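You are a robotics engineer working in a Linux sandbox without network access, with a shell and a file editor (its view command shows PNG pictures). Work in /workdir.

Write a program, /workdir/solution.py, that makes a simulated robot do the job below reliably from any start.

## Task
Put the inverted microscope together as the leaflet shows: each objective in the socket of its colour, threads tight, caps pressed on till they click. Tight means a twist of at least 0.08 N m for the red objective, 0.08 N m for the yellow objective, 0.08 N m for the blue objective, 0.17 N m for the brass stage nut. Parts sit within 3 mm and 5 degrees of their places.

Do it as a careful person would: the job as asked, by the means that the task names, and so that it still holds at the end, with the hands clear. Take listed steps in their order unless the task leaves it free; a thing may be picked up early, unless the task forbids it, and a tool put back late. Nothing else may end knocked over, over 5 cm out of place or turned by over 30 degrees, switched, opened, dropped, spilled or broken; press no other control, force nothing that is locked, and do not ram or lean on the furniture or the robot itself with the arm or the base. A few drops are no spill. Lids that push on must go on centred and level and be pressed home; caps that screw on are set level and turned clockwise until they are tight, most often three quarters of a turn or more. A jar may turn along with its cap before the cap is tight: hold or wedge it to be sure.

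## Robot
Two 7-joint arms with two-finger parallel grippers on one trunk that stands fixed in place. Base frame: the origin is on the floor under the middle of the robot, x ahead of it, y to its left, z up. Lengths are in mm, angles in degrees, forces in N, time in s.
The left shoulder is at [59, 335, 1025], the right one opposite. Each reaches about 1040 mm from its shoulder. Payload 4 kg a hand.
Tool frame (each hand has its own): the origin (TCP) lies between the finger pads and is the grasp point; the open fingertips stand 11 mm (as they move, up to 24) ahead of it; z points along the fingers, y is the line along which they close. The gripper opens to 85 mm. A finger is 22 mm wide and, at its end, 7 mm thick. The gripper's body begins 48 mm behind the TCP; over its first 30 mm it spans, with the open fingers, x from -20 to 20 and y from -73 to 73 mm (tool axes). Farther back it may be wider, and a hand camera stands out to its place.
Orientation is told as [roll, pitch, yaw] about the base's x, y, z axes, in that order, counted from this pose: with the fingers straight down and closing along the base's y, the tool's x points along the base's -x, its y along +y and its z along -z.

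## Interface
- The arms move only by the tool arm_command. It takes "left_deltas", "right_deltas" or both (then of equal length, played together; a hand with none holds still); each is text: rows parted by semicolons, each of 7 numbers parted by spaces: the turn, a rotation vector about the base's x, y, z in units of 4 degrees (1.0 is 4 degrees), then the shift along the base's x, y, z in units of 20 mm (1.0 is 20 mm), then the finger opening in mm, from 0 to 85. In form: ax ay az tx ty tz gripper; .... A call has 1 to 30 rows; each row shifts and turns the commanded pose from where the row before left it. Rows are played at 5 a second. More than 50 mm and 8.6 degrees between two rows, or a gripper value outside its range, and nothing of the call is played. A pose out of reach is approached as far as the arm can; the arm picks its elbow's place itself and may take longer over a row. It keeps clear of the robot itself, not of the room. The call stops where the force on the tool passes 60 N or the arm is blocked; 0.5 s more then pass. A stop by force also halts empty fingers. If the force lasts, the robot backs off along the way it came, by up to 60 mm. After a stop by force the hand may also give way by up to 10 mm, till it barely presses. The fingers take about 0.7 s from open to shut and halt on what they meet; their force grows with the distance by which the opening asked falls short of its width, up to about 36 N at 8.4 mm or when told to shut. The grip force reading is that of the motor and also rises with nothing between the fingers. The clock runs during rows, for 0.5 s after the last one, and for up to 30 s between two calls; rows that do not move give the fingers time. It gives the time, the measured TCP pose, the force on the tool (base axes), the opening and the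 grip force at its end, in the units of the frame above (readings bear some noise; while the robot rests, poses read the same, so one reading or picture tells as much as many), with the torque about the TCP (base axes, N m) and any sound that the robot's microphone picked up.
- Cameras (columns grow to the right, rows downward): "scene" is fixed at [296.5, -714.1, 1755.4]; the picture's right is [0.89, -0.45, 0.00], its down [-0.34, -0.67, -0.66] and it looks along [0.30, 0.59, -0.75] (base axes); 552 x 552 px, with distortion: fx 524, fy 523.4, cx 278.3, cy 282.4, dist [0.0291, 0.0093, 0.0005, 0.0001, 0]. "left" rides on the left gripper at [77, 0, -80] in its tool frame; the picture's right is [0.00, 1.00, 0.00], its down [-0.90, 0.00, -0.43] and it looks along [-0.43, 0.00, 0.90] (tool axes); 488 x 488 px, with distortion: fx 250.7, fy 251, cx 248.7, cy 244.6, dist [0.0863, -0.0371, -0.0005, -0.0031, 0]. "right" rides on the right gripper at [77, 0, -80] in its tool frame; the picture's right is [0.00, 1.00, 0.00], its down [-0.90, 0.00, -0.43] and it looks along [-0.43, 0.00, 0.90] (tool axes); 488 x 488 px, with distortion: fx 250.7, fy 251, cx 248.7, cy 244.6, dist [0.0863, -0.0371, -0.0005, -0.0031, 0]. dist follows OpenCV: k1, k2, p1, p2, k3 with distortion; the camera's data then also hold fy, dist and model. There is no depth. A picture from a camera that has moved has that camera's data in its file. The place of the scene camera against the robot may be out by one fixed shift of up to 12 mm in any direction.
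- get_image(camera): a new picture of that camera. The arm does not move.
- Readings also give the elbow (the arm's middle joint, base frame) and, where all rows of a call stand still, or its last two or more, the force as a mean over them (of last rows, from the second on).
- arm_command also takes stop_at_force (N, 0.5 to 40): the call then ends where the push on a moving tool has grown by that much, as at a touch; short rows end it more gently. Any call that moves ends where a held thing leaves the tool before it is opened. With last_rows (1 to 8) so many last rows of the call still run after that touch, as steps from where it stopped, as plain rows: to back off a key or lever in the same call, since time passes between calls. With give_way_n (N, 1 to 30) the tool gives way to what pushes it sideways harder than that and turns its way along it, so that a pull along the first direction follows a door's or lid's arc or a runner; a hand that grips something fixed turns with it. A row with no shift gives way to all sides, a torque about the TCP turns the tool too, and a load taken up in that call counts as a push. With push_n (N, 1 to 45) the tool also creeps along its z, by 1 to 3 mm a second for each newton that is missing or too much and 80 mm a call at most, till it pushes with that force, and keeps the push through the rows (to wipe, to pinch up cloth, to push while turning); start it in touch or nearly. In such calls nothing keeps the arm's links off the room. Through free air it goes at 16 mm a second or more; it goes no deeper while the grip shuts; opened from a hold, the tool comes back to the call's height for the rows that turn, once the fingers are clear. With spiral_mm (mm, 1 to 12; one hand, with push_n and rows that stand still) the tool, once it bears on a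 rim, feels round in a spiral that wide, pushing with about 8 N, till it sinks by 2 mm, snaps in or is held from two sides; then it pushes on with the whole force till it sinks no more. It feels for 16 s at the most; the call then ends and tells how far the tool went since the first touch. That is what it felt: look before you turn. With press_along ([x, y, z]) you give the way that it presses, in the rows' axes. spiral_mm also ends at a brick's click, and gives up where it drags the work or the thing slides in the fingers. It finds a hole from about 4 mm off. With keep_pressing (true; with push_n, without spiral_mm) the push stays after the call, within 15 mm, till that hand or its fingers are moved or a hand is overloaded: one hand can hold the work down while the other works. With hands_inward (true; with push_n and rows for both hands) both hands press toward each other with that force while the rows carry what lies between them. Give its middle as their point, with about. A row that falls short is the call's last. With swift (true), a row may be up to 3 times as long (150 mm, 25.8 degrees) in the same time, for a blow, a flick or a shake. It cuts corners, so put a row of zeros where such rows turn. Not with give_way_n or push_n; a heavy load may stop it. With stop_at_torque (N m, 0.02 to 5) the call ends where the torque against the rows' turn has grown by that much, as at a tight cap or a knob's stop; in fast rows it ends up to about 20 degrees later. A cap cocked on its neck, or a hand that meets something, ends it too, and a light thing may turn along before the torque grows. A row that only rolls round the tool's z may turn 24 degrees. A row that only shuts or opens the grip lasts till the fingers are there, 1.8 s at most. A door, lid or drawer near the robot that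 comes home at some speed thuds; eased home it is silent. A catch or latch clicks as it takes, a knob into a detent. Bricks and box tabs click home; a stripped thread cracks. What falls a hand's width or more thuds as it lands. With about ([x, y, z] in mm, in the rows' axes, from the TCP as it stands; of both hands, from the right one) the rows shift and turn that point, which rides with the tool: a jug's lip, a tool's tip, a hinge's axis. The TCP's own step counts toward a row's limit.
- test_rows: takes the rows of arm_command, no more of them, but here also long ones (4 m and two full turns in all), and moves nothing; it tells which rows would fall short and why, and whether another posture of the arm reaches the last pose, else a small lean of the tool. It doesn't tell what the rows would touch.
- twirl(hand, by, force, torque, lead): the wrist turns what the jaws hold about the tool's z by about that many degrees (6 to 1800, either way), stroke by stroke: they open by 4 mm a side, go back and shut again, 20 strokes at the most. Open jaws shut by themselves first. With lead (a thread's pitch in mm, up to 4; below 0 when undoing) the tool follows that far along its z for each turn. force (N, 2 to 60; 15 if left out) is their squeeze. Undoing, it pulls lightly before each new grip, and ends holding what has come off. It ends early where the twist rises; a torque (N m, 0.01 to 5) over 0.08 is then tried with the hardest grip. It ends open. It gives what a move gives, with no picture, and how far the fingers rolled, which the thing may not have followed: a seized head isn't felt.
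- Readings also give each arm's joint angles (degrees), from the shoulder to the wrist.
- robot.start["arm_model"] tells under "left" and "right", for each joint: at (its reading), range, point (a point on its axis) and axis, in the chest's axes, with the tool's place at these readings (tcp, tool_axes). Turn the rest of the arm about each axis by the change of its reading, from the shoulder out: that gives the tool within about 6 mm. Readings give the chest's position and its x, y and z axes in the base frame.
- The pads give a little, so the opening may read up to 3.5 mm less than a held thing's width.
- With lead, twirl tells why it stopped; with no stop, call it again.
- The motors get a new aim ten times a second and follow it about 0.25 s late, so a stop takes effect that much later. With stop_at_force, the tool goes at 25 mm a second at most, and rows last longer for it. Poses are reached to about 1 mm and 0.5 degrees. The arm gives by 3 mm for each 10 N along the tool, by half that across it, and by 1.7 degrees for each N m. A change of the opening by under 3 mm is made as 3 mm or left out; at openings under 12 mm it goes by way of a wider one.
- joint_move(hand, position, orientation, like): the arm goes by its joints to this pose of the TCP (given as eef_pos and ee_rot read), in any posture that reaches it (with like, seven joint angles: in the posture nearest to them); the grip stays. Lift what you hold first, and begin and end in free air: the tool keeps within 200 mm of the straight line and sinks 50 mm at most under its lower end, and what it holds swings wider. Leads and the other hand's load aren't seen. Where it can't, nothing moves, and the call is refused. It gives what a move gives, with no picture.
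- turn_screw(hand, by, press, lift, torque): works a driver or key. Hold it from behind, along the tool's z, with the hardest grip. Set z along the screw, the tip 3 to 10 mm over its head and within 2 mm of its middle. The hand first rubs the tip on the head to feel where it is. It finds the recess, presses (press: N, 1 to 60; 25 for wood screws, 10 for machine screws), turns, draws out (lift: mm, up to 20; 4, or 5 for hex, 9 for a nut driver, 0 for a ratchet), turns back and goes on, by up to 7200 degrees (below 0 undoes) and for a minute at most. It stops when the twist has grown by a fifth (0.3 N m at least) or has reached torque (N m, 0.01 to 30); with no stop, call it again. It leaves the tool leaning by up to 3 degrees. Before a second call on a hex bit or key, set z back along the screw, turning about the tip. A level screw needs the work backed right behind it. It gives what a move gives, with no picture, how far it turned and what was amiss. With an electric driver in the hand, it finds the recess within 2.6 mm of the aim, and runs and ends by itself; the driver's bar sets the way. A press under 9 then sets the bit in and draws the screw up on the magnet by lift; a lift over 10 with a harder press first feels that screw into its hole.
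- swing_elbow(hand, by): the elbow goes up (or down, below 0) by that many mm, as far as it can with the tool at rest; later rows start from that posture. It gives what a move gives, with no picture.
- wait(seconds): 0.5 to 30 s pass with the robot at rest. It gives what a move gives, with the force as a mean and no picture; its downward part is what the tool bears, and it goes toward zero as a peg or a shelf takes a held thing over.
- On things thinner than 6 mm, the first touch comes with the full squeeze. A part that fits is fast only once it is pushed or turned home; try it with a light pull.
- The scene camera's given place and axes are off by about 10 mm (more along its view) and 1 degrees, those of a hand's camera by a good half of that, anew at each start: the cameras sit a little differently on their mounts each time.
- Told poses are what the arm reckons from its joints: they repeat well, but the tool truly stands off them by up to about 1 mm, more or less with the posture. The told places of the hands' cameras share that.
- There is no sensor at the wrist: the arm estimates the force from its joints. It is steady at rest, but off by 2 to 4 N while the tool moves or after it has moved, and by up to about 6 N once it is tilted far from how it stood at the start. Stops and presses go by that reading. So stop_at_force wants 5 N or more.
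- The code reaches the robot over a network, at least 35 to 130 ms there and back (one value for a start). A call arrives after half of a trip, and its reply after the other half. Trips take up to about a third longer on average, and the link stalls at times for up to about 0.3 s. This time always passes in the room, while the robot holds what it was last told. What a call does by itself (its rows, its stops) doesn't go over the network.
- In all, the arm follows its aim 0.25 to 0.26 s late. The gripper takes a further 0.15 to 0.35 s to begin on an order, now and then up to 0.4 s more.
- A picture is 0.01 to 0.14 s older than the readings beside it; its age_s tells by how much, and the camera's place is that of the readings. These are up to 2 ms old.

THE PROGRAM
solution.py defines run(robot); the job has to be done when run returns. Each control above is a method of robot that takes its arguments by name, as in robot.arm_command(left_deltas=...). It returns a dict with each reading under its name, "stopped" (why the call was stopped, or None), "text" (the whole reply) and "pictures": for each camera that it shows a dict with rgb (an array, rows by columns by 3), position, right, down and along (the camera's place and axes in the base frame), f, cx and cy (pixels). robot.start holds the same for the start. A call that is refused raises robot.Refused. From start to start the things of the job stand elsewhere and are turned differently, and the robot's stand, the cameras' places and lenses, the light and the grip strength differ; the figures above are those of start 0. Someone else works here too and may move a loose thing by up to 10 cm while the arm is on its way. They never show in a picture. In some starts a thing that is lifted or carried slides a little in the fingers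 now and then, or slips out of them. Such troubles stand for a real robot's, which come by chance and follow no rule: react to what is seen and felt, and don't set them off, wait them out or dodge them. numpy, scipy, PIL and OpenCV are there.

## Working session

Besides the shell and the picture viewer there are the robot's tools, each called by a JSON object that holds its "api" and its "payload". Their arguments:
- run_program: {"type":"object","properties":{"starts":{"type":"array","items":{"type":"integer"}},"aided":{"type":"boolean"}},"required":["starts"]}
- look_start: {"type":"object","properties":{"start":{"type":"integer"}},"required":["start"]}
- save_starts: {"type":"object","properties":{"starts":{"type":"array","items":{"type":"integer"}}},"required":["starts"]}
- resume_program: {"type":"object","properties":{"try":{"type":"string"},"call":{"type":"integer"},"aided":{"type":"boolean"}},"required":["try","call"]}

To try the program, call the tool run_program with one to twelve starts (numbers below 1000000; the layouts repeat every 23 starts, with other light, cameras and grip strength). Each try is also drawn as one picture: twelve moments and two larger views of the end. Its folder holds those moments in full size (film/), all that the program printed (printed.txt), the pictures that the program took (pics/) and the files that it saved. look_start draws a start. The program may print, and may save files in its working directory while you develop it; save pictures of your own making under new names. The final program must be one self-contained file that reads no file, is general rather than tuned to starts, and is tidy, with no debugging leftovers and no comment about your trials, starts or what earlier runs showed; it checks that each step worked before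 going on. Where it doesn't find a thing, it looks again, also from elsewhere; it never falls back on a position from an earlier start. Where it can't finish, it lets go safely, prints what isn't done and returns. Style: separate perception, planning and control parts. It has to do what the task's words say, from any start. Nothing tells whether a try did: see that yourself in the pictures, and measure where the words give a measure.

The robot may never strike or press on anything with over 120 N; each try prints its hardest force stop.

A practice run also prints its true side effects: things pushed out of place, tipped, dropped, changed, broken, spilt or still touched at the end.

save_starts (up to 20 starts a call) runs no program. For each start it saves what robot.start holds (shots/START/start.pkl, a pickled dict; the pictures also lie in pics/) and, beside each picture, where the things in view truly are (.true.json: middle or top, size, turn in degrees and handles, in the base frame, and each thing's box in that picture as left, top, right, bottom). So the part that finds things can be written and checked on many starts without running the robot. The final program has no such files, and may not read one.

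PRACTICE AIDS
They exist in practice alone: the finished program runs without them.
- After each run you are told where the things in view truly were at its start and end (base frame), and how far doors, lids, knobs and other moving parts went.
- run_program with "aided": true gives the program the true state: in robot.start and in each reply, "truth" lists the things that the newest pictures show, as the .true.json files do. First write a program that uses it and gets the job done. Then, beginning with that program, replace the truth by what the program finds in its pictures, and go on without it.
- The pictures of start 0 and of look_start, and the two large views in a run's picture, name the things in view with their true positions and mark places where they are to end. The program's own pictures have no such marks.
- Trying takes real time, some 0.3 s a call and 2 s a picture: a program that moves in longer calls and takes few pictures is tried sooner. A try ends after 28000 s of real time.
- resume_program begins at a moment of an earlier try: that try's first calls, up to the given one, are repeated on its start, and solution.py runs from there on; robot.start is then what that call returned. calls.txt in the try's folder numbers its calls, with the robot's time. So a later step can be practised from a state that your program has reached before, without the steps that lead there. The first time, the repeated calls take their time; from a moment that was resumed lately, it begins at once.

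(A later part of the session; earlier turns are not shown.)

```bash
cd /workdir && sed -n 546,1060p solution.py
```

```text
# ======================================================================================
# Perception
# ======================================================================================

FLAT = (9, 9, 0.01, 0.01, 0.01, 9)        # how loosely a fit holds a thing that stands on a known level
SEEN = 0.55                               # share of its outline that a thing has to show
GLIMPSED = 0.33                           # and one that is expected at just that place
LIKELY = 0.38                             # the merit that a fallen part's pose has to reach
SURE = 0.58                               # and the one at which the search for it ends


class View:
    """One picture. `mount` corrects the camera's told pose and is shared by all its pictures."""

    def __init__(self, picture, mount, tool=None, opening=OPEN):
        self.mount, self.tool, self.opening = mount, tool, opening
        self.told = shift(picture["position"])
        axes = np.stack([picture["right"], picture["down"], picture["along"]], 1)
        self.told[:3, :3] = Rotation.from_matrix(axes).as_matrix()
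        self.focal = np.array([picture["f"], picture.get("fy", picture["f"])])
        self.centre = np.array([picture["cx"], picture["cy"]])
        self.distortion = picture.get("dist", np.zeros(5))
        self.rgb = picture["rgb"]
        self.news = 0                     # from -1 to 1, whether each pixel differs from an earlier picture
        self.free = np.zeros(self.rgb.shape[:2], np.uint8)
        self.free[4:-4, 4:-4] = 1
        if tool is not None:
            self.free[self.covered([PALM.at(tool), *(solid.at(tool) for solid, _ in finger_solids(opening))])] = 0

    @property
    def pose(self):
        return self.told @ twist(self.mount)

    def project(self, points):
        """Pixels of points; those far outside the field of view land far outside the picture."""
        local = apply(inv(self.pose), points)
        x, y = (local[:, :2] / np.maximum(local[:, 2:], 1e-3)).T
        k1, k2, p1, p2, k3 = self.distortion
        r2 = x * x + y * y
        gain = 1 + r2 * (k1 + r2 * (k2 + r2 * k3))
        bent = np.stack([x * gain + 2 * p1 * x * y + p2 * (r2 + 2 * x * x),
                         y * gain + 2 * p2 * x * y + p1 * (r2 + 2 * y * y)], 1)
        return np.where(r2[:, None] < 2.6, bent * self.focal + self.centre, -9999)

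    def cells(self, points):
        """The rows and columns of points, drawn in to the picture's border."""
        return tuple(np.clip(np.round(self.project(points)[:, ::-1]), 0, np.array(self.free.shape) - 1).astype(int).T)

    def shows(self, points):
        return self.free[self.cells(points)] > 0

    def covered(self, solids):
        """The pixels that solids take up, with a narrow margin."""
        mask = np.zeros_like(self.free)
        for solid in solids:
            corners = self.project(solid.surface(solid.half.max() / 3))
            corners = corners[np.abs(corners).max(1) < 2000]
            if len(corners):
                cv2.fillConvexPoly(mask, cv2.convexHull(corners.astype(np.int32)), 1)
        return cv2.dilate(mask, np.ones((5, 5), np.uint8)) > 0

    @lru_cache(maxsize=12)
    def channels(self):
        r, g, b = cv2.split(cv2.GaussianBlur(self.rgb.astype(np.float32), (0, 0), 0.7))
        light = 255 * ((r + g + b + 15) / 780) ** 0.75
        return {LIGHT: light, SHADE: light, RED: np.maximum(r - g - 2 * np.maximum(g - b, 0), 0),
                YELLOW: np.maximum(np.minimum(r, g) - b, 0), GREEN: np.maximum(g - np.maximum(r, b), 0),
                BLUE: np.maximum(b - r, -10)}

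    def compare(self, earlier, ignored):
        """Note what is new since an earlier picture from the same place, except where some solids show."""
        corners = apply(self.pose, list(itertools.product((-200, 200), (-200, 200), [330])))
        warp = cv2.getPerspectiveTransform(*(view.project(corners).astype(np.float32) for view in (earlier, self)))
        then, now = (cv2.GaussianBlur(np.log(view.rgb + np.float32(10)), (0, 0), 1.3) for view in (earlier, self))
        then = cv2.warpPerspective(then, warp, self.free.shape[::-1], borderMode=cv2.BORDER_REPLICATE)
        then += np.median(now - then, (0, 1))
        change = np.maximum(np.maximum(now - cv2.dilate(then, None), cv2.erode(then, None) - now), 0).mean(2)
        change = cv2.morphologyEx(change, cv2.MORPH_CLOSE, np.ones((7, 7), np.uint8))
        self.news = np.minimum(change / 0.04 - 1, 1) * ~self.covered(ignored)

    def sample(self, channel, pixels):
        return np.sign(channel) * cv2.remap(self.channels()[abs(channel)], pixels.astype(np.float32), None,
                                            cv2.INTER_CUBIC, borderMode=cv2.BORDER_REPLICATE)


def wall_outline(wall, channel, eye):
    """The two lines along which a cylinder is seen to end."""
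    x, y, z = apply(inv(wall.pose), eye)
    (radius, half), count = wall.half[1:], 6 * (np.hypot(x, y) > 0.47 * z)
    angles = np.arctan2(y, x) + np.repeat([1, -1], count) * np.arccos(radius / max(np.hypot(x, y), radius))
    out = np.outer(np.cos(angles), X) + np.outer(np.sin(angles), Y)
    points = radius * out + np.outer(np.tile(np.linspace(-0.8, 0.8, count), 2), half * Z)
    return Edges(points, 0 * out + Z, out, np.full(2 * count, channel), np.full(2 * count, ANY)).at(wall.pose)


def visible_edges(kind, pose, view, screens=()):
    """The edges of a thing that a picture can show, given solids that may be in the way."""
    eye = view.pose[:3, 3]
    edges = join(kind.edges.at(pose), *(wall_outline(w.at(pose), channel, eye) for w, channel in kind.walls))
    sight = unit(edges.point - eye)
    away = (sight * edges.out).sum(1)
    shown = view.shows(edges.point) & np.choose(edges.side + 1, [away < -0.2, True, away > 0.02])
    middle = apply(pose, kind.middle)
    ray = middle + np.outer(np.arange(0, 201, 25), unit(eye - middle))
    screens = [solid for solid in screens if solid.distance(ray).min() < kind.radius + kind.height]
    screens += [solid.at(pose) for solid in kind.solids if kind.opaque]
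    if screens:
        steps = np.r_[2:30:3, 30:200:8]
        probes = (edges.point[:, None] - sight[:, None] * steps[:, None]).reshape(-1, 3)
        for solid in screens:
            shown &= solid.distance(probes).reshape(len(edges), -1).min(1) > -0.3
    return edges[shown]


def match_edges(edges, view, span):
    """Search across each edge. Gives the pixels found, the search directions and the contrasts."""
    pixels = view.project(edges.point)
    across = unit((view.project(edges.point + 0.1 * edges.along) - pixels)[:, ::-1] * [1, -1])
    across *= np.sign(((view.project(edges.point + 0.1 * edges.out) - pixels) * across).sum(1))[:, None]
    steps = np.arange(-span - 1, span + 1.01, 0.5)
    profile = np.zeros((len(edges), len(steps)))
    for channel in np.unique(edges.channel):
        own = edges.channel == channel
        profile[own] = view.sample(channel, pixels[own, None] + across[own, None] * steps[:, None])
    fall = profile[:, :-2] - profile[:, 2:]
    fall[edges.channel == SHADE] = np.abs(fall[edges.channel == SHADE])
    before, here, after, steps = fall[:, :-2], fall[:, 1:-1], fall[:, 2:], steps[2:-2]
    peaks = np.where((here >= before) & (here > after), np.maximum(here, 0), 0)
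    best = np.arange(len(edges)), (peaks * np.exp(-0.5 * (steps / span) ** 2)).argmax(1)
    fine = 0.25 * (before - after)[best] / np.minimum((before - 2 * here + after)[best], -1e-6)
    return pixels + across * (steps[best[1]] + np.clip(fine, -0.5, 0.5))[:, None], across, peaks[best]


def fit(kind, pose, views, slack, spans=(5, 3, 2, 2), screens=(), frame=None, mount_slack=()):
    """Move a pose until the model's edges lie on those of the pictures.

    `slack` tells how far each of its six freedoms may go, in the axes of `frame` (its own if left
    out). With `mount_slack`, the mount that the views share is fitted along with it.
    """
    frame = pose if frame is None else frame
    stiffness = 1 / np.array([*slack, *mount_slack]) ** 2
    first_mount = views[0].mount.copy()

    def adopt(values):
        if mount_slack:
            views[0].mount[:] = first_mount + values[6:]
        return about(frame, twist(values[:6])) @ pose

    def misses(values, matches):
        moved = adopt(values)
        return np.concatenate([((view.project(apply(moved, points)) - found) * across).sum(1)
                               for view, points, found, across, _ in matches])

    state = np.zeros(len(stiffness))
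    for span in spans:
        now, matches = adopt(state), []
        for view in views:
            edges = visible_edges(kind, now, view, screens)
            matches.append((view, apply(inv(now), edges.point), *match_edges(edges, view, span)))
        trust = np.clip((np.concatenate([m[-1] for m in matches]) - 2) / 8, 0, 1)
        miss = misses(state, matches)
        slope = np.stack([misses(state + 0.01 * e, matches) - miss for e in np.eye(len(state))], 1) / 0.01
        step = np.zeros(len(state))
        for scale in np.geomspace(span, max(0.7, span / 4), 8):
            weight = trust / (1 + ((miss + slope @ step) / scale) ** 2) ** 2
            step = -np.linalg.solve(slope.T @ (slope * weight[:, None]) + np.diag(stiffness),
                                    slope.T @ (weight * miss) + stiffness * state)
        state += step
    return adopt(state)


def evidence(kind, pose, views, screens, span):
    """From 0 to 1, how clearly each edge shows that the pictures can show; and the channels of these edges."""
    shares, channels = [], []
    for view in views:
        edges = visible_edges(kind, pose, view, screens)
        pixels = np.clip(np.round(1.6 * view.focal[0] / norm(view.pose[:3, 3] - pose[:3, 3])) / 2, 1, span)
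        shares.append(np.clip((match_edges(edges, view, pixels)[2] - 1.5) / 5, 0, 1))
        channels.append(abs(edges.channel))
    return np.concatenate(shares), np.concatenate(channels)


def support(kind, pose, views, screens=(), span=2, least=12):
    """The share of a thing's outline that the pictures bear out; NaN if they cannot show the least number of edges."""
    shares, channels = evidence(kind, pose, views, screens, span)
    if len(shares) < least:
        return np.nan
    by_channel = [shares[channels == c].mean() for c in np.unique(channels) if (channels == c).sum() > 8]
    return (shares.mean() + min([shares.mean(), *by_channel])) / 2


class Chart:
    """The contrast of several pictures, laid out on level planes over a patch of the bench."""

    def __init__(self, views, frame, half, cell=1.5):
        self.views, self.frame, self.cell = views, frame, cell
        self.grid = np.stack(np.meshgrid(*(np.arange(-h, h, cell) for h in half)), -1)
        self.shape = self.grid.shape[:2]
        self.planes = {}

    def points(self, z):
        return apply(self.frame, np.c_[self.grid.reshape(-1, 2), np.full(np.prod(self.shape), z)])

    def plane(self, z, channel, side):
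        """How a channel falls along x and y at a height, as far as edges on that side could cause it."""
        if (z, channel, side) not in self.planes:
            points, total, count = self.points(z), np.zeros((*self.shape, 2)), np.zeros(self.shape)
            for view in self.views:
                shown = view.shows(points).reshape(self.shape)
                level = view.sample(channel, view.project(points).reshape(*self.shape, 2))
                fall = -np.stack(np.gradient(cv2.GaussianBlur(level, (0, 0), 0.7))[::-1], -1)
                sight = self.grid - apply(inv(self.frame), view.pose[:3, 3])[:2]
                counted = shown & (side * (sight * fall).sum(2) >= 0)
                total += fall * (counted / (norm(fall, axis=2) + 6))[..., None]
                count += shown
            self.planes[z, channel, side] = (total / (count[..., None] + 0.3)).astype(np.float32)
        return self.planes[z, channel, side]

    def votes(self, edges):
        """For each cell, how well the edges would match if their origin stood over it."""
        cells = np.round(edges.point[:, :2] / self.cell).astype(int)
        half = np.abs(cells).max()
        keys = np.c_[np.round(edges.point[:, 2]), edges.channel, edges.side].astype(int)
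        votes = np.zeros(self.shape, np.float32)
        for key in np.unique(keys, axis=0):
            own = (keys == key).all(1)
            for axis in (0, 1) if own.sum() >= 12 else ():
                kernel = np.zeros((2 * half + 1,) * 2, np.float32)
                np.add.at(kernel, (cells[own, 1] + half, cells[own, 0] + half), edges.out[own, axis])
                votes += cv2.filter2D(self.plane(*key)[..., axis], -1, kernel, borderType=cv2.BORDER_CONSTANT)
        return votes

    def find(self, kind, screens=(), count=6):
        """Likely poses of a part that stands as it is kept, as (support, pose), best first.

        `screens` are the solids of other things: it is neither inside nor seen through them.
        """
        headings = np.arange(0, 360 / kind.symmetry, 4) if kind.symmetry else [0]
        stances = [shift(0, 0, kind.level) @ turn(heading * Z) @ turn(-kind.sag * Y) for heading in headings]
        votes = np.array([self.votes(kind.edges.at(stance)) for stance in stances])
        best, middles, found = votes.max(0), self.points(kind.level + kind.height / 2), []
        for solid in screens:
            best[solid.distance(middles).reshape(self.shape) < 6] = -np.inf
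        for _ in range(count):
            row, column = np.unravel_index(best.argmax(), self.shape)
            best[norm(self.grid - self.grid[row, column], axis=2) < 15] = -np.inf
            pose = self.frame @ shift(*self.grid[row, column], 0) @ stances[votes[:, row, column].argmax()]
            pose = fit(kind, pose, self.views, FLAT, (4, 2, 2))
            found.append((np.nan_to_num(support(kind, pose, self.views, screens, least=len(kind.edges) / 2)), pose))
        return sorted(found, key=lambda f: -f[0])


@lru_cache(maxsize=None)
def all_round(kind):
    """A part with the outlines of all its solids, as it may show them after a fall."""
    edges = []
    for solid in kind.solids:
        x, y, z = solid.half
        if solid.round:
            own = [circle(x, end, SHADE) for end in (z, -z)]
        else:
            own = [rectangle(0, x, y, end, SHADE) for end in (z, -z)]
            own += [line((i, j, -z), (i, j, z), unit(np.array([i, j, 0])), SHADE) for i in (x, -x) for j in (y, -y)]
        edges.append(join(*own).at(solid.pose))
    return replace(kind, edges=join(*edges), walls=[(solid, SHADE) for solid in kind.solids if solid.round],
                   opaque=True)


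def unspun(kind, pose):
    """A round part's pose turned about its own axis until its y axis is level."""
    return pose if kind.symmetry else pose @ turn(bearing(pose[2]) * Z)


def settled(kind, pose, solids):
    """A pose set onto the side and the ground that the part all but rests on; None if it must be propped up."""
    pose = unspun(kind, pose)
    sole = min(kind.soles, key=lambda sole: angle(sole, -pose[2, :3]))
    if angle(sole, -pose[2, :3]) > 7:
        return None
    middle = apply(pose, kind.middle)
    foot = middle - norm(sole) * Z
    above = min(gap(foot[None], 0, solids, foot[2] - BENCH), foot[2] - BENCH - kind.level * (tilt(pose) < 9), key=abs)
    return shift(0, 0, -above * (abs(above) < 3.3)) @ about(shift(middle), tip_onto(pose[:3, :3] @ sole, -Z)) @ pose


def lowered(kind, pose, solids):
    """A pose taken straight down until the part meets the bench or a solid."""
    hull = apply(pose, kind.hull)
    height = hull[:, 2].min() - BENCH
    drop = next((drop for drop in np.arange(0, height, 4) if gap(hull - drop * Z, 0, solids) < 0), height)
    return shift(0, 0, -drop) @ pose


class Search:
    """Looks for a part in any pose, by laying its painted skin over the blotches of several pictures."""

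    def __init__(self, kind, views, known):
        self.kind, self.views, self.known = kind, views, known
        self.random = np.random.default_rng(0)
        self.paints, self.paint_of = np.unique(kind.skin[1], return_inverse=True)
        self.girth = np.median(np.ptp(kind.hull, axis=0))
        self.likeness = [np.stack([self.looks_like(view, paint) for paint in self.paints]) for view in views]

    def scale(self, view):
        """Pixels for each mm on the bench."""
        return view.focal[0] / (view.pose[2, 3] - BENCH)

    def showing(self, pose):
        """The pictures that have some of the part in them; one at least."""
        return [view for view in self.views if view.shows(apply(pose, self.kind.skin[0][::20])).any()] or self.views[:1]

    def looks_like(self, view, paint):
        """From 1 to -1, whether each pixel has a paint; neither where it is hidden or a known thing explains it."""
        if paint == SHADE:
            return 0.5 * view.free
        light = view.channels()[LIGHT]
        hues = {hue: np.clip(7.5 * view.channels()[hue] / light - 2.4, -1, 1) for hue in (RED, YELLOW, GREEN, BLUE)}
        if paint in hues:
            likeness = hues[paint]
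        else:
            patch = np.ones((int(1.6 * self.girth * self.scale(view)),) * 2, np.uint8)
            ground = cv2.morphologyEx(cv2.GaussianBlur(light, (0, 0), 3), cv2.MORPH_OPEN, patch)
            ground = np.maximum(ground, np.quantile(light[view.free > 0], 0.35))
            likeness = np.clip(10 * np.log(light / ground) - 3, -1, 1) * int(paint)
            likeness = np.minimum(likeness, -np.max([*hues.values()], 0) if paint == LIGHT else 0.5)
        explained = view.covered([solid for solid in self.known if solid.paint == paint])
        return np.clip(np.minimum(likeness, ~explained) + view.news, -1, 1) * view.free

    def seeds(self, points, near, count):
        """Those of some points, rather near a given one, at which the pictures agree on the part's main paint."""
        main = np.bincount(self.paint_of, np.clip(self.kind.skin[1] % SHADE, 0.1, 2) ** 2).argmax()
        thickness, total, shown = max(np.median(solid.half) for solid in self.kind.solids), -1, 1
        for view, likeness in zip(self.views, self.likeness):
            cells = view.cells(points)
            blurred = cv2.GaussianBlur(likeness[main], (0, 0), thickness * self.scale(view) / 2)
            total, shown = total + blurred[cells] * view.free[cells], shown + view.free[cells]
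        total = total / shown - 0.3 * np.tanh(norm((points - near)[:, :2], axis=1) / 220)
        for _ in range(count):
            seed = points[total.argmax()]
            total[norm(points[:, :2] - seed[:2], axis=1) < self.girth] = -np.inf
            yield seed

    def overlap(self, middles, turns):
        """For each of many poses, how well the skin that faces the cameras lies on its paints."""
        points, _, showing = self.kind.skin
        points = ((points - self.kind.middle) @ turns.inv().as_matrix() + middles[:, None]).reshape(-1, 3)
        paints, agreed, weights = np.tile(self.paint_of, len(middles)), 0, 0.05

        def seen_from(directions):
            return showing.T[(turns.inv().apply(directions) @ SIGHTS.T).argmax(1)].ravel()

        lit = np.where(self.paints[paints] == LIGHT, self.kind.pallor + 1.8 * seen_from(Z), 1)
        for view, likeness in zip(self.views, self.likeness):
            if view.shows(middles).any():
                cells = view.cells(points)
                facing = lit * seen_from(view.pose[:3, 3] - middles)
                agreed = agreed + facing * likeness[(paints, *cells)]
                weights = weights + facing * (0.3 + 0.7 * view.free[cells])
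        agreed, weights, heights = (np.broadcast_to(a, len(points)).reshape(len(middles), -1)
                                    for a in (agreed, weights, points[:, 2]))
        return agreed.sum(1) / weights.sum(1) - np.maximum(BENCH - 2 - heights.min(1), 0) / 30

    def climb(self, middles, turns, count, freedoms):
        """The poses that overlap best of many, each then bettered by ever smaller random steps."""
        kept = np.argsort(-self.overlap(middles, turns))[:count]
        for step in np.geomspace(0.2, 0.02, 10):
            kept = np.repeat(kept, 16)
            steps = self.random.normal(0, step, (len(kept), 6)) * np.outer(np.arange(len(kept)) % 16 > 0, freedoms)
            middles = middles[kept] + steps[:, :3] * self.girth / 3
            turns = Rotation.from_rotvec(steps[:, 3:]) * turns[kept]
            kept = np.arange(count) * 16 + self.overlap(middles, turns).reshape(count, 16).argmax(1)
        return [shift(middles[i]) @ turn(turns[i].as_rotvec(degrees=True)) @ shift(-self.kind.middle) for i in kept]

    def guesses(self, seed):
        """Likely poses near a seed: turned any way, on each of the part's soles, and so on the bench itself."""
        middles = seed + self.random.normal(0, self.random.uniform(0, self.girth / 3, (1500, 1)), (1500, 3))
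        yield from self.climb(middles, Rotation.random(len(middles), self.random), 8, np.ones(6))
        for sole in self.kind.soles:
            turns = (Rotation.from_rotvec(self.random.uniform(0, 2 * np.pi, (400, 1)) * Z)
                     * Rotation.from_matrix(self.kind.resting(sole)[:3, :3]))
            yield from self.climb(middles[:400], turns, 1, np.ones(6))
            yield from self.climb(middles[:400] * (X + Y) + (BENCH + norm(sole)) * Z, turns, 3, (1, 1, 0, 0, 0, 1))

    def agreement(self, pose):
        return self.overlap(apply(pose, [self.kind.middle]), Rotation.from_matrix([pose[:3, :3]]))[0]

    def merit(self, pose):
        """How well paints, outlines and marks bear out a pose, less something if it floats or is inside a thing."""
        kind, model, hull = self.kind, all_round(self.kind), apply(pose, self.kind.hull)
        overlap, views = self.agreement(pose), self.showing(pose)
        outline = evidence(model, pose, views, self.known, 1.5)[0]
        marks = sum((evidence(replace(model, edges=mark, walls=()), pose, views, self.known, 1.5)[0] - 0.5).sum()
                    / len(mark) / np.sqrt(len(kind.marks)) for mark in kind.marks) / len(views)
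        height = hull[:, 2].min() - BENCH
        amiss = (max(-height - 1, 0) + max(gap(hull, 0, self.known, height) - 4, 0)
                 - gap(apply(pose, [kind.middle]), -4, self.known, 0))
        return 0.35 * overlap + 0.65 * outline.sum() / (len(outline) + 20) + 0.25 * marks - min(amiss / 30, 0.3)

    def refined(self, pose):
        """A guess fitted to the outlines, freely and as it would rest, as (merit, pose) pairs."""
        model, middle, views = all_round(self.kind), shift(self.kind.middle), self.showing(pose)
        free = fit(model, pose, views, (3, 3, 3, 9, 9, 9), (6, 4, 2, 2), frame=pose @ middle)
        for guess in (pose, free):
            guess = settled(self.kind, guess, self.known)
            if guess is not None:
                guess = fit(model, guess, views, FLAT, (4, 2, 2), frame=shift((guess @ middle)[:3, 3]))
                yield self.merit(guess), guess
        yield self.merit(free) - (0.05 if guess is None else 0.12), free

    def best(self, seed, like):
        """The likeliest pose near a seed, as (merit, pose). In doubt it lies the same way round as the pose `like`."""
        kind, habit = self.kind, 0.2 if self.kind.recess else 0.02
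        guesses = shift(seed - apply(like, kind.middle)) @ like, *self.guesses(seed)
        one_way = max((pair for pose in guesses for pair in self.refined(pose)), key=lambda pair: pair[0])
        other_way = max(self.refined(kind.flipped(one_way[1])), key=lambda pair: pair[0])
        merit, pose = max(one_way, other_way, key=lambda pair: pair[0] + habit * pair[1][:3, 2] @ like[:3, 2])
        return merit, unspun(kind, pose)


def recess_shade(kind, pose, view):
    """How much darker the top of a part is where it should have its recess than beside that."""
    pose, light = fit(all_round(kind), pose, [view], FLAT, (2, 2)), view.rgb.sum(2, dtype=np.float32) + 3
    rings = [view.project(circle(radius, kind.height, LIGHT, count=72).at(pose).point) for radius in kind.recess[1:]]
    levels = np.log(cv2.remap(light, np.float32(rings), None, cv2.INTER_LINEAR, borderMode=cv2.BORDER_REPLICATE))
    return np.maximum(levels[1:].min(0) - levels[0], -0.1).mean()


def true_way_up(kind, pose, views):
    """The pose of a part whose ends look all but alike, turned over if the end that shows says so."""
    upright = pose if tilt(pose) < 90 else kind.flipped(pose)
    shades = [recess_shade(kind, upright, view) for view in views
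              if angle((view.pose - upright)[:3, 3], upright[:3, 2]) < 50]
    if len(shades) < 2:
        return pose
    return upright if np.median(shades) > kind.recess[0] else kind.flipped(upright)


def spot_base(view, middle, half):
    """The pose of the microscope's base as one picture has it, or None. The turret's rings give it away."""
    chart = Chart([view], shift(*middle, BENCH), half, 2.5)
    headings = np.arange(-90, 90, 6)
    rings = BASE.edges[BASE.edges.channel > LIGHT]
    votes = np.array([np.min([chart.votes(rings[rings.channel == colour].at(turn(heading * Z)))
                              for colour in OBJECTIVES], 0) for heading in headings])
    heading, row, column = np.unravel_index(votes.argmax(), votes.shape)
    pose = chart.frame @ shift(*chart.grid[row, column], 0) @ turn(headings[heading] * Z)
    turret = pose @ shift(0, 0, 76)
    pose = fit(replace(BASE, edges=rings), pose, [view], (9, 9, 3, 0.1, 0.1, 9), (4, 3, 2), frame=turret)
    pose = fit(BASE, pose, [view], (9, 9, 3, 0.5, 0.5, 9), (5, 3, 2, 2), frame=turret)
    return pose if support(BASE, pose, [view]) > SEEN else None


def spot_easel(views, base):
    """The pose of the leaflet's easel, found by its bright lower edge; as near as it may stand if that is unclear."""
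    chart = Chart(views, base @ EASEL_AT @ shift(100, 0, 0), (220, 200), 2.5)
    edge, headings, row = line(-200 * Y, 200 * Y, -X, LIGHT, count=100), np.arange(-30, 31), chart.shape[0] // 2
    votes = np.array([chart.votes(edge.at(turn(heading * Z)))[row] for heading in headings])
    heading, column = np.unravel_index(votes.argmax(), votes.shape)
    if votes.max() < 0.3 * len(edge):
        return base @ EASEL_AT
    return chart.frame @ shift(*chart.grid[row, column], 0) @ turn(headings[heading] * Z)


def fit_mount(views, sightings):
    """Set the mount of a hand's camera so that its sightings of the base agree. Gives the base's pose."""
    marks, mount = BASE.edges.point[::8], views[0].mount
    seen = [view.project(apply(pose, marks)) for view, pose in zip(views, sightings)]

    def misses(values):
        mount[:] = values[:6]
        points = apply(shift(*values[6:8], BENCH) @ turn(values[8] * Z), marks)
        return np.concatenate([np.clip(view.project(points) - pixels, -99, 99).ravel()
                               for view, pixels in zip(views, seen)] + [mount / 5])

    start = np.r_[mount, sightings[0][:2, 3], bearing(sightings[0][:, 0])]
    values = least_squares(misses, start, loss="soft_l1").x
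    mount[:] = values[:6]
    pose = shift(*values[6:8], BENCH) @ turn(values[8] * Z)
    return fit(BASE, pose, views, (9, 9, 0.1, 0.01, 0.01, 9), (3, 2, 2), mount_slack=(9, 9, 9, 2, 2, 2))


def squeezed(kind, held, opening):
    """A part as it looks between the pads: before any background, and oval if it is soft."""
    across, grip, squeeze = held[1, :3], kind.grips[0], np.eye(4)
    squeeze[:3, :3] -= np.outer(across, across) * np.clip(grip.width - opening, 0, grip.give) / grip.width
    edges = kind.edges.at(squeeze)
    return replace(kind, edges=replace(edges, channel=np.where(abs(edges.channel) == LIGHT, SHADE, edges.channel)))


def along_pads(motion):
    """What remains of a motion in the tool's frame when the pads keep a part centred and square."""
    offset, rotation = difference(np.eye(4), motion)
    return shift(offset * [1, 0, 1]) @ turn(rotation * Y)


def track_in_hand(kind, held, before, after):
    """A part's pose in the hand in a later picture, given its pose there in an earlier one.

    A slide is believed only where it explains the picture clearly better than no slide does.
    """
    slack, pads = (0.5, 1, 1.5, 0.3, 3, 0.3), shift(0, 0, 10)

    def refit(view, start):
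        model = squeezed(kind, held, view.opening)
        return inv(view.tool) @ fit(model, view.tool @ start, [view], slack, (3, 2, 2), frame=view.tool @ pads)

    def share(pose):
        return np.nan_to_num(support(squeezed(kind, held, after.opening), after.tool @ pose, [after], span=1))

    then = refit(before, held)
    now = max((refit(after, shift(x, 0, z) @ then) for x in (0, -2, 2) for z in (0, -2, 2, 4, 7)),
              key=lambda pose: share(pose) - 0.04 * norm((pose - then)[:3, 3] * [2, 1, 1]))
    slide = along_pads(now @ inv(then))
    return slide @ held if share(now) > max(SEEN, share(then) + 0.25) else held
```

```bash
cd /workdir && sed -n 1061,1620p solution.py
```

```text
# ======================================================================================
# Planning
# ======================================================================================

REACH = 720            # how far a wrist is sent from its shoulder
TUCK = 290             # and how near, seen from above
BEND = 112             # how far a wrist is bent
SPARE = 20             # how far a wrist keeps from its limits where there is a choice
SPIN_STEP = 10         # between the grasps that are tried around a round part
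LEANS = range(5, 75, 5)
DRAW = 45              # how far the fingers draw back to be clear of what they held
NO_LOAD = np.zeros((0, 3))
BERTH = 15             # the room that a route leaves to each thing, unless it begins or ends nearer to it
PATIENCE = 90          # seconds spent on looking two shifts ahead
HOVER = 8              # the gap between a part and its partner before it is lowered


def wrap(degrees):
    return (degrees + 180) % 360 - 180


def pointing(heading, lean):
    """Tool axes: fingers down, camera toward the heading, fingertips leaned the same way."""
    return turn(heading * Z) @ turn(-lean * Y) @ turn(180 * X)


def wrist(tool):
    return tool[:3, 3] - HAND * tool[:3, 2]


def elbow(side, tool):
    reach = wrist(tool) - SHOULDERS[side]
    along = (UPPER_ARM ** 2 - FOREARM ** 2 + reach @ reach) / (2 * norm(reach))
    up = unit(Z - unit(reach) * unit(reach)[2])
    return SHOULDERS[side] + unit(reach) * along + up * np.sqrt(max(UPPER_ARM ** 2 - along ** 2, 0))


def wrist_angles(side, tool):
    """How far the wrist is bent, how far downward, and how far the hand is rolled from its easiest way round."""
    forearm = wrist(tool) - elbow(side, tool)
    below = np.cross(np.cross(Z, wrist(tool) - SHOULDERS[side]), forearm)
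    return (angle(forearm, tool[:3, 2]), 90 - angle(below, tool[:3, 2]),
            angle(np.cross(tool[:3, 2], forearm), tool[:3, 1]))


def reachable(side, tool, spare=0):
    """Whether an arm takes this pose with its elbow up and its wrist within its limits, with degrees to spare."""
    reach = wrist(tool) - SHOULDERS[side]
    if norm(reach) > REACH + 1 or norm(reach[:2]) < TUCK - 1:
        return False
    bend, dip, roll = wrist_angles(side, tool)
    return dip > spare - 5 and (bend < 25 or (bend < BEND and roll < 160 - spare))


def within_reach(side, tool):
    """The pose shifted level, toward the shoulder or away from it, until the wrist can be there."""
    reach = wrist(tool) - SHOULDERS[side]
    out = np.clip(norm(reach[:2]), TUCK, np.sqrt(max(REACH ** 2 - reach[2] ** 2, 1)))
    return shift(*(unit(reach[:2]) * out - reach[:2]), 0) @ tool


def eased(side, tool):
    """The pose, or if it is out of reach one near it: shifted, and tipped until the wrist is not bent too far."""
    for _ in range(8):
        if reachable(side, tool):
            break
        forearm = wrist(tool) - elbow(side, tool)
        tip = turn(unit(np.cross(tool[:3, 2], forearm)) * max(angle(tool[:3, 2], forearm) - BEND + 2, 0))
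        tool = within_reach(side, about(shift(tool[:3, 3]), tip) @ tool)
    return tool


def limb(side, tool, opening, load=NO_LOAD):
    """Points on the forearm, the hand and its load (given in the tool's frame), and their berths."""
    points, berths = hand_points(round(opening))
    forearm = np.linspace(wrist(tool), elbow(side, tool), 8)
    return (np.vstack([apply(tool, np.vstack([points, load])), forearm]),
            np.r_[berths, np.zeros(len(load)), np.full(8, 65)])


def clearance(side, tool, opening, solids, enough=30):
    return gap(*limb(side, tool, opening), solids, enough)


def sweep(side, a, b):
    """Poses from a to b. The hand turns the way that keeps its camera off the shoulder's side."""
    tilts, headings = [], []
    for tool in (a, b):
        tilt, outward = tip_onto(-Z, tool[:3, 2]), bearing(wrist(tool) - SHOULDERS[side])
        tilts.append(difference(np.eye(4), tilt)[1])
        headings.append(outward + wrap(bearing((inv(tilt) @ tool)[:3, 0]) - outward))
    turning = np.hypot(headings[1] - headings[0], norm(tilts[1] - tilts[0]))
    count = int(max(norm(b[:3, 3] - a[:3, 3]) / 30, turning / 7)) + 1
    steps = zip(*(np.linspace(*ends, count + 1)[1:] for ends in ((a[:3, 3], b[:3, 3]), tilts, headings)))
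    return [shift(position) @ turn(tilt) @ pointing(heading, 0) for position, tilt, heading in steps]


def route(side, start, goal, opening, solids, load):
    """Poses that lead up, across and down at the lowest clear height, or an empty hand straight; or None."""
    ends = [limb(side, end, opening, load) for end in (start, goal)]
    wanted = [min(gap(*end, [solid], BERTH + 2) for end in ends) - 2 for solid in solids]

    def clear(pose):
        body = limb(side, pose, opening, load)
        return all(gap(*body, [solid], room) == room for solid, room in zip(solids, wanted))

    low, high = sorted([start[2, 3], goal[2, 3]])
    straight = [] if len(load) else [(low, 0)]
    for level, retreat in [*straight, *itertools.product(np.arange(high, high + 300, 35), (0, 90, 180))]:
        corners = [start, goal]
        if level > low:
            back = [-retreat * unit((end[:3, 3] - SHOULDERS[side]) * [1, 1, 0]) for end in corners]
            corners[1:1] = [within_reach(side, shift(b + (level - end[2, 3]) * Z) @ end)
                            for b, end in zip(back, corners)]
        poses = [eased(side, pose) for a, b in zip(corners, corners[1:]) for pose in sweep(side, a, b)][:-1]
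        if all(map(clear, poses)):
            return poses + [goal]
    return None


def viewpoint(side, target, distance, solids, heading=0, lean=25):
    """A tool pose whose camera faces a point from about that far, leaned as far as reach demands."""
    outward = bearing(target - SHOULDERS[side])
    for stretch, more in itertools.product((1, 0.8, 1.3), range(0, 50, 5)):
        axes = pointing(outward, lean + more) @ turn(-heading * Z)
        tool = shift(target - apply(axes @ CAMERA, np.array([0, -0.15, 1]) * distance * stretch)) @ axes
        tool = tool if norm((wrist(tool) - SHOULDERS[side])[:2]) > TUCK else within_reach(side, tool)
        if reachable(side, tool, SPARE) and clearance(side, tool, OPEN, solids) > 20:
            return tool
    return None


def grasp(grip, heading, lean):
    """The tool's pose in a part's frame. The pads' lowest corners come down to the grip's low end."""
    slope, rise = max(np.tan(np.radians(lean)), 1e-6), (grip.high - grip.low) / 2
    inset = (min(rise / slope, 2 * PAD * np.hypot(1, slope) - rise * slope) - rise * slope) / 2
    return (shift(grip.x, 0, grip.low) @ turn(heading * Z) @ shift(-inset, 0, 0)
            @ pointing(0, lean) @ shift(PAD, 0, -fingertip(grip.width)))


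def raised(tool, part_pose, height):
    """A tool pose shifted along a part's axis."""
    return shift(height * part_pose[:3, 2]) @ tool


def lifted(tool, part):
    """A tool pose shifted as far as a part has to rise before it is carried."""
    return shift(part.kind.lift * part.up) @ tool


def slid_off(tool, part):
    """A tool pose shifted until the open fingers are off a part: along its own axis if it lies."""
    return lifted(tool, part) if tilt(part.pose) < 60 else raised(tool, part.pose, part.kind.lift / 2)


def sidestep(part, solids):
    """The least shift that takes a loose part out from under whatever overhangs it."""
    skin = np.vstack([solid.surface(6) for solid in part.solids])
    column = np.vstack([skin + height * Z for height in np.linspace(2, part.kind.lift, 6)])
    steps = [np.zeros(3), *(step for radius in (8, 16, 30, 50) for step in circle(radius, 2, 0, count=8).point)]
    return next((step for step in steps if part.engaged or gap(column + step, 0, solids) > 1), steps[0])


def standoff(side, tool, part):
    """Where the hand waits and looks: clear of a part and drawn back along the fingers."""
    return within_reach(side, slid_off(tool, part) @ shift(0, 0, -35))


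@dataclass
class Hold:
    """A way to have a part in the hand."""
    side: str
    grip: Grip
    grasp: np.ndarray        # the tool's pose in the part's frame
    cost: float
    stroke: float = 0        # how far the hand can turn the part clockwise from here


def on_top(kind, hold):
    """The tool's pose in a part's frame with the axes of a hold, and the fingertips' edge on the top's middle."""
    axes = shift(-hold.grasp[:3, 3]) @ hold.grasp
    return shift(0, 0, kind.height) @ axes @ shift(PAD, 0, -fingertip(kind.rim))


def grasps(kind, grip, lean):
    """The grasps on a part, keyed by heading and by the spin that leaves the part looking the same."""
    spins = range(0, 360, 360 // kind.symmetry if kind.symmetry else SPIN_STEP)
    skin = np.vstack([hand_points(round(opening))[0] for opening in (grip.wide, grip.loose)])
    return {(heading, spin): turn(spin * Z) @ grasp(grip, heading, lean) for heading in grip.headings
            if grip.through or gap(apply(grasp(grip, heading, lean), skin), 0, kind.solids) > 1 for spin in spins}


def holds(side, pose, grip, options, ways, opening, solids):
    """Those grasps on a part at a pose that the arm reaches, also when shifted in some ways, with room to spare."""
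    found, ways = {}, np.unique([np.zeros(3), *ways], axis=0)
    for key, option in options.items():
        tool = pose @ option
        if all(reachable(side, shift(way) @ tool) for way in ways):
            room = min(clearance(side, shift(way / 2) @ tool, opening, solids) for way in ways)
            sideways = abs(wrap(bearing(tool[:3, 0]) - bearing(pose[:3, 3] - SHOULDERS[side])))
            stiff = max(15 - wrist_angles(side, tool)[1], 0)
            if room > 1:
                found[key] = Hold(side, grip, option, 60 / min(room, 15) + sideways / 25 + stiff)
    return found


def with_strokes(found):
    """Rate holds by how far they can turn on through the neighbouring ones."""
    for (heading, spin), hold in found.items():
        while hold.stroke < 120 and (heading, (spin - hold.stroke - SPIN_STEP) % 360) in found:
            hold.stroke += SPIN_STEP
    return {key: replace(hold, cost=hold.cost + 1500 / hold.stroke)
            for key, hold in found.items() if hold.stroke >= 30}


def plan_transfer(part, solids):
    """The cheapest pair of matching holds, at the part's pose and at its place; or None."""
    kind, engaged, least, best = part.kind, part.engaged, np.inf, None
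    way_in = (kind.entry + HOVER) * part.place[:3, 2]
    ways_out = [move(np.eye(4), part)[:3, 3] for move in (lifted, slid_off)]
    for (rank, grip), lean, side in itertools.product(enumerate(kind.grips), LEANS, SHOULDERS):
        effort = 20 * rank + abs(lean - 8)
        if lean > grip.lean or effort + 8 > least:
            continue
        options = grasps(kind, grip, lean)
        places = holds(side, part.place, grip, options, [way_in], grip.loose, solids)
        if kind.fastening == "screw":
            places = with_strokes(places)
        picks = holds(side, part.pose, grip, options, ways_out, grip.wide, solids) if places else {}
        wariness = {key: part.wariness(pick.grasp) for key, pick in picks.items()}
        for (a, pick), (b, place) in itertools.product(picks.items(), places.items()):
            swing = angle((part.pose @ pick.grasp)[:3, 1], (part.place @ place.grasp)[:3, 1])
            cost = effort + pick.cost + place.cost + swing / 30 + wariness[a]
            if (a == b if engaged else a[0] == b[0]) and cost < least:
                least, best = cost, (pick, place)
    return best


def pad_places(kind, width, frame):
    """Where in a frame the tool may stand so that both pads bear on a part, and how weak each such grasp is."""
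    steps = np.arange(-39, 40, 1.5)
    cells = np.stack(np.meshgrid(steps, 0, steps, indexing="ij"), -1).reshape(-1, 3)

    def inside(y):
        return np.min([solid.distance(apply(frame, cells + y * Y)) for solid in kind.solids], 0) < 0

    def under_pad(weights, size):
        return cv2.boxFilter(1.0 * weights.reshape(len(steps), -1), -1, size, normalize=False,
                             borderType=cv2.BORDER_CONSTANT).ravel()

    bear = inside(width / 2 - 0.6) & inside(0.6 - width / 2)
    area, lever = under_pad(bear, (17, 11)), under_pad(bear * norm(apply(frame, cells) - kind.middle, axis=1), (17, 11))
    firm = (area > 9.5) & (under_pad(inside(width / 2 + 1) | inside(-width / 2 - 1), (23, 17)) < 0.5)
    return cells[firm] + (14.5 - fingertip(width)) * Z, (400 + 20 * lever[firm] / area[firm]) / area[firm]


def jaw_lines(kind):
    """The lines along which jaws may close on a part, each as a width and a frame whose y axis it is."""
    for solid in kind.solids:
        if solid.round:
            yield from ((2 * solid.half[0], solid.pose @ turn(spin * Z)) for spin in range(0, 360, 30))
        else:
            for (axis, half), way in itertools.product(zip(np.eye(3), solid.half), (1, -1)):
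                yield 2 * half, solid.pose @ tip_onto(Y, way * axis + 1e-6)
    if not kind.symmetry:
        yield from ((kind.height, shift(0, 0, kind.height / 2) @ turn(way * 90 * X)) for way in (1, -1))


@lru_cache(maxsize=1)
def jaw_frames(kind):
    """All tool axes whose jaws close on a part, as (width, frame, places in it, their weakness)."""
    frames = [(width, frame @ turn(pitch * Y))
              for width, frame in jaw_lines(kind) if width < 65 for pitch in range(0, 360, 6)]
    found = [(width, frame, *pad_places(kind, width, frame)) for width, frame in frames]
    return [entry for entry in found if len(entry[2])]


def headroom(kind, width, frame, places, sole):
    """How far the hand, at each of some places in a frame, is off the ground while a part rests on a sole."""
    points, berths = hand_points(round(width))
    return (norm(sole) - (apply(frame, places) - kind.middle) @ unit(sole)
            - (points @ (unit(sole) @ frame[:3, :3]) + berths).max())


def pinches(kind, pose, soles):
    """Grasps on a part as it lies, as (cost, grip, grasp, a sole that it can be set down on)."""
    down, found = -pose[2, :3], []
    ground = down * ((kind.hull - kind.middle) @ down).max()
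    spins = [turn(spin * Z) for spin in range(0, 360, 360 if kind.symmetry or abs(down[2]) < 0.99 else 30)]
    for width, frame, places, costs in jaw_frames(kind):
        room = headroom(kind, width, frame, places, ground)
        for sole in soles if room.max() > 2 else ():
            free = headroom(kind, width, frame, places, sole) > 2
            slant = max(angle(frame[:3, 2], way) / 10 + 12 * abs(frame[:3, 1] @ unit(way)) for way in (ground, sole))
            for best in {np.where(free & (room > margin), costs, np.inf).argmin() for margin in (2, 8)}:
                if free[best] and room[best] > 2:
                    grip, tool = replace(kind.grips[0], width=width), frame @ shift(places[best])
                    found += [(costs[best] + slant, grip, spin @ tool, apply(spin, sole))
                              for spin in (spins if norm(sole[:2]) > 1 else spins[:1])]
    return found


def can_grasp(hold, part, solids):
    """Whether a hand can slide into a hold along its fingers, and lift the part from there."""
    tool = part.pose @ hold.grasp
    way = [tool @ shift(0, 0, -back) for back in (0, DRAW / 2, DRAW)]
    return (all(reachable(hold.side, pose, SPARE) for pose in (*way, lifted(tool, part)))
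            and all(clearance(hold.side, pose, hold.grip.loose, part.solids + solids, 3) > 1.5 for pose in way)
            and clearance(hold.side, lifted(tool, part), hold.grip.width, solids, 3) > 2)


def shifts(part, soles, spots, solids):
    """Ways to take a part as it lies and set it down on one of some soles, as (hold, goal); the best first."""
    kind, known = part.kind, set()
    options = sorted(pinches(kind, part.pose, soles), key=lambda pinch: pinch[0] + part.wariness(pinch[2]))
    for (cost, grip, option, sole), side in itertools.product(options, SHOULDERS):
        hold, rest = Hold(side, grip, option, cost), kind.resting(sole)
        if not can_grasp(hold, part, solids):
            continue
        heading = bearing((rest @ option)[:3, 1]) + 90
        goals = [shift(spot) @ turn((bearing(spot - SHOULDERS[side]) + aside - heading) * Z) @ rest
                 for spot in spots for aside in (60, -60, 90, -90, 30, -30, 120, -120, 0)]
        for goal in [part.home, *goals] if kind.stand and tilt(rest) < 1 else goals:
            key = (*np.round(goal[:3, 3] / 60), *np.round(goal[:3, 2] * 1.4), *np.round(unit(sole) * kind.symmetry))
            if key not in known and can_grasp(hold, replace(part, pose=goal), solids) and (
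                    goal is part.home or gap(apply(goal, kind.hull), 0, solids, 6) > 5):
                known.add(key)
                yield hold, goal


def plan_righting(part, spots, solids):
    """The next shift that brings a part nearer to standing where it can be taken to its place; or None."""
    def last(pose):
        moves = shifts(replace(part, pose=pose), part.kind.footings, spots, solids)
        return next((move for move in itertools.islice(moves, 60)
                     if plan_transfer(replace(part, pose=move[1]), solids)), None)

    def halfway():
        soles = sorted(part.kind.soles, key=lambda sole: abs(angle(sole, -Z) - 85))
        return (move for sole in soles for move in itertools.islice(shifts(part, [sole], spots, solids), 10))

    deadline = time.process_time() + PATIENCE
    in_time = itertools.takewhile(lambda _: time.process_time() < deadline, halfway())
    return last(part.pose) or next((move for move in in_time if last(move[1])), None) or next(halfway(), None)


# ======================================================================================
# Control
# ======================================================================================

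LEVEL_TOOL = np.diag([-1.0, 1, -1])        # the tool's axes where its angles read zero
PITCH = 1                                  # of all threads
TIGHT = 0.23                               # N m; a good margin over the tightest that is asked for
STIFFNESS = 1.25                           # N for each mm that the aim lies beyond a rigid thing
PECKS = [(0, 0)] + [point[:2] for r, count in ((1.2, 6), (2.4, 10)) for point in circle(r, 0, 0, count=count).point]
SWINGS = [(way * x, 0) for x in (3.8, 5.2, 6.6, 8) for way in (1, -1)]    # of a long part about the pads


class Setback(Exception):
    """A step went wrong in a way that another attempt may mend."""


class NoWay(Setback):
    """A hand cannot get to a pose, though it has met nothing."""


class Arm:
    """One arm with its gripper and camera. `aim` follows the pose that the robot was last told."""

    def __init__(self, robot, side):
        self.robot, self.side = robot, side
        self.reading = robot.start
        self.aim, self.opening = self.pose, OPEN
        self.mount = np.zeros(6)
        self.clicks = 0

    def read(self, name):
        return np.array(self.reading[f"{self.side}_{name}"], float)

    @property
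    def pose(self):
        pose = shift(self.read("eef_pos"))
        pose[:3, :3] = Rotation.from_euler("xyz", self.read("ee_rot"), degrees=True).as_matrix() @ LEVEL_TOOL
        return pose

    @property
    def width(self):
        return float(self.read("gripper_width"))

    @property
    def twisted(self):
        """Whether the arm has left the posture that the planning counts on."""
        joints = self.read("joint angles")
        return joints[1] < -20 or abs(joints[2]) > 90 or abs(joints[4]) > 110 or joints[5] < -10

    def call(self, control, **arguments):
        try:
            self.reading = control(**arguments)
        except self.robot.Refused as refusal:
            self.aim = self.pose
            raise Setback(f"the robot refused a move: {refusal}") from refusal
        self.clicks += any(sound in str(self.reading.get("heard")) for sound in ("snap", "click"))

    def look(self):
        picture = self.robot.get_image(camera=self.side)["pictures"][self.side]
        return View(picture, self.mount, self.pose, self.width)

    def play(self, steps, **options):
        """Go through steps, each a pose or an opening of the jaws. Tells whether the arm was stopped."""
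        rows, path = [], [self.aim]
        for step in steps:
            pose, self.opening = (self.aim, step) if np.isscalar(step) else (step, self.opening)
            offset, rotation = difference(self.aim, pose)
            count = int(max(norm(offset) / 48, norm(rotation) / 8.4)) + 1
            numbers = [*(rotation / count / 4), *(offset / count / 20), self.opening]
            rows += [" ".join(f"{number:.4f}" for number in numbers)] * count
            path += between(self.aim, pose, np.linspace(0.1, 1, 10))
            self.aim = pose
        for first in range(0, len(rows), 30):
            options[f"{self.side}_deltas"] = ";".join(rows[first:first + 30])
            self.call(self.robot.arm_command, **options)
            if self.reading["stopped"] or "push_n" in options:
                marks = apply(self.pose, 50 * np.eye(3))
                on_path = min(path, key=lambda pose: norm(apply(pose, 50 * np.eye(3)) - marks))
                self.aim = on_path if "row's line" in self.reading["text"] else self.pose
                break
        return bool(self.reading["stopped"])

    def move(self, poses):
        """Go through free air and come to rest."""
        if self.play([*poses, poses[-1]]):
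            raise Setback(f"the {self.side} arm was stopped: {self.reading['stopped']}")
        offset, rotation = difference(self.aim, self.pose)
        self.aim, = between(self.aim, self.pose, [1 if norm(offset) > 1.5 or norm(rotation) > 1 else 0.25])
        if norm(offset) > 12 or norm(rotation) > 5:
            raise NoWay(f"the {self.side} arm fell short of its aim")

    def line(self, goal, step):
        """Poses on the straight way to a goal."""
        count = int(norm(goal[:3, 3] - self.aim[:3, 3]) / step) + 1
        return between(self.aim, goal, np.arange(1, count + 1) / count)

    def settle(self, goal, held):
        """Bring a frame that rides on the tool to a pose, and again until it stands well on that pose's z axis."""
        tool = goal @ inv(held)
        self.move(self.line(tool, 15))
        for _ in range(4):
            offset, rotation = difference(self.pose @ held, goal)
            if norm(np.cross(offset, goal[:3, 2])) < 0.45 and norm(rotation) < 0.5:
                break
            self.move([raised(tool, goal, 2), tool])

    def touch(self, goal, step, force):
        """Go straight toward a pose until the tool meets that force. Tells whether it did."""
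        return self.play(self.line(goal, step), stop_at_force=force)

    def jaws(self, opening):
        self.play([opening])

    def holds(self, grip):
        return grip.fits(self.width) and self.read("finger_force") > 1.2

    def regrip(self, poses, grip):
        if self.play([grip.loose, *poses, poses[-1], grip.shut]):
            raise Setback(f"the {self.side} arm was stopped: {self.reading['stopped']}")

    def feel_for_hole(self, direction, force):
        self.play([self.aim] * 2, push_n=force, spiral_mm=4, press_along=direction.tolist())

    def unwind(self, goal):
        """Go to a pose by the joints, into the posture that the planning counts on."""
        angles = Rotation.from_matrix(goal[:3, :3] @ LEVEL_TOOL).as_euler("xyz", degrees=True)
        self.call(self.robot.joint_move, hand=self.side, position=goal[:3, 3].tolist(),
                  orientation=angles.tolist(), like=[0, 5, 0, 70, 0, 80, 0])
        self.aim = self.pose


def insert(arm, goal, held, kind):
    """Lower a held part along its axis until it bears on its seat or on the start of its fastening.

    Where it lands on the rim, a short part is slid round until it drops in. A long one would only
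    tilt in the fingers, so it is lifted and tried again a little to the side. An early landing on
    the rim of a deep socket tells how far the part has slid down in the fingers.
    """
    axis, short, entry, travel, slid = goal[:3, 2], norm(held[:3, 3]) < 100, kind.entry, kind.travel, 0

    def proud():
        return (arm.pose @ held - goal)[:3, 3] @ axis - travel - slid

    for aside in PECKS[::3] if short else PECKS + SWINGS:
        arm.settle(goal @ shift(*aside, entry + slid + 4), held)
        arm.touch(goal @ shift(*aside, travel - 12) @ inv(held), 2.5, 6 + kind.drag)
        if entry > 15 and proud() > entry + 1.5:
            slid = min(slid + proud() - entry, 8)
        if proud() > 2 and (short or proud() < entry - 10):
            arm.feel_for_hole(-axis, 12)
        if proud() < -7:
            raise Setback("it met nothing where its seat should be")
        if proud() < 3:
            return
    raise Setback("it does not go in")


def screw_down(arm, frame, travel, hold):
    """Turn a held part clockwise about a frame's z axis, stroke by stroke, until it is tight.

    The torque reading is rough, so the thread counts as tight only once it has stopped several
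    strokes in a row at their start; many, if the hand has not yet gone through all its turns.
    """
    start, turned, refusals = arm.pose, 0, 0

    def arc(first, last):
        return [about(frame, shift(0, 0, -min((turned + a) / 360 * PITCH, travel)) @ turn(-a * Z)) @ start
                for a in np.linspace(first, last, int(abs(last - first) / 8.3) + 2)[1:]]

    while turned < 360 * (travel / PITCH + 3):
        bearing_down = shift(-2 * frame[:3, 2] * (turned == 0))
        stopped = arm.play([bearing_down @ pose for pose in arc(0, hold.stroke)], stop_at_torque=TIGHT)
        done = max(-difference(start, arm.pose)[1] @ frame[:3, 2], 0.1)
        refusals = (refusals + 1 if done < 40 else 1) if stopped else 0
        if refusals >= (3 if turned > 360 * travel / PITCH else 7):
            return
        turned += done
        arm.regrip(arc(done, 0), hold.grip)
        if not arm.holds(hold.grip):
            raise Setback("it got away from the fingers")
    raise Setback("its thread does not get tight")


def press(arm, axis, limit, depth):
    """Push against an axis, up to a force or a depth, until there is a click. Tells whether there was.

    Under load the arm strays to the side, so each step also steers it back.
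    """
    start, bias, clicks = arm.pose, arm.read("ft_force"), arm.clicks
    for _ in range(14):
        force, moved = arm.read("ft_force"), (arm.pose - start)[:3, 3]
        missing = limit - force @ axis
        if arm.clicks > clicks or missing < 2.5 or -moved @ axis > depth:
            break
        back = 0.8 * np.cross(axis, np.cross(axis, moved - (force - bias) / STIFFNESS))
        arm.play(arm.line(shift(back - min(missing, 6) / STIFFNESS * axis) @ arm.aim, 2.5))
    arm.play(arm.line(arm.pose, 10))
    return arm.clicks > clicks


def press_on_top(arm, pose, tool):
    """Press a cap with the fingertips, `tool` being the hand's pose on it. Tells whether it clicked."""
    axis, home, clicks = pose[:3, 2], pose @ tool, arm.clicks
    arm.settle(pose @ shift(0, 0, 7), inv(tool))
    arm.touch(raised(home, pose, -10), 2.5, 6)
    if arm.clicks == clicks and (arm.pose - home)[:3, 3] @ axis > -3.5:
        press(arm, axis, 54, 8)
    arm.play(arm.line(raised(home, pose, 8), 8))
    return arm.clicks > clicks


# ======================================================================================
```

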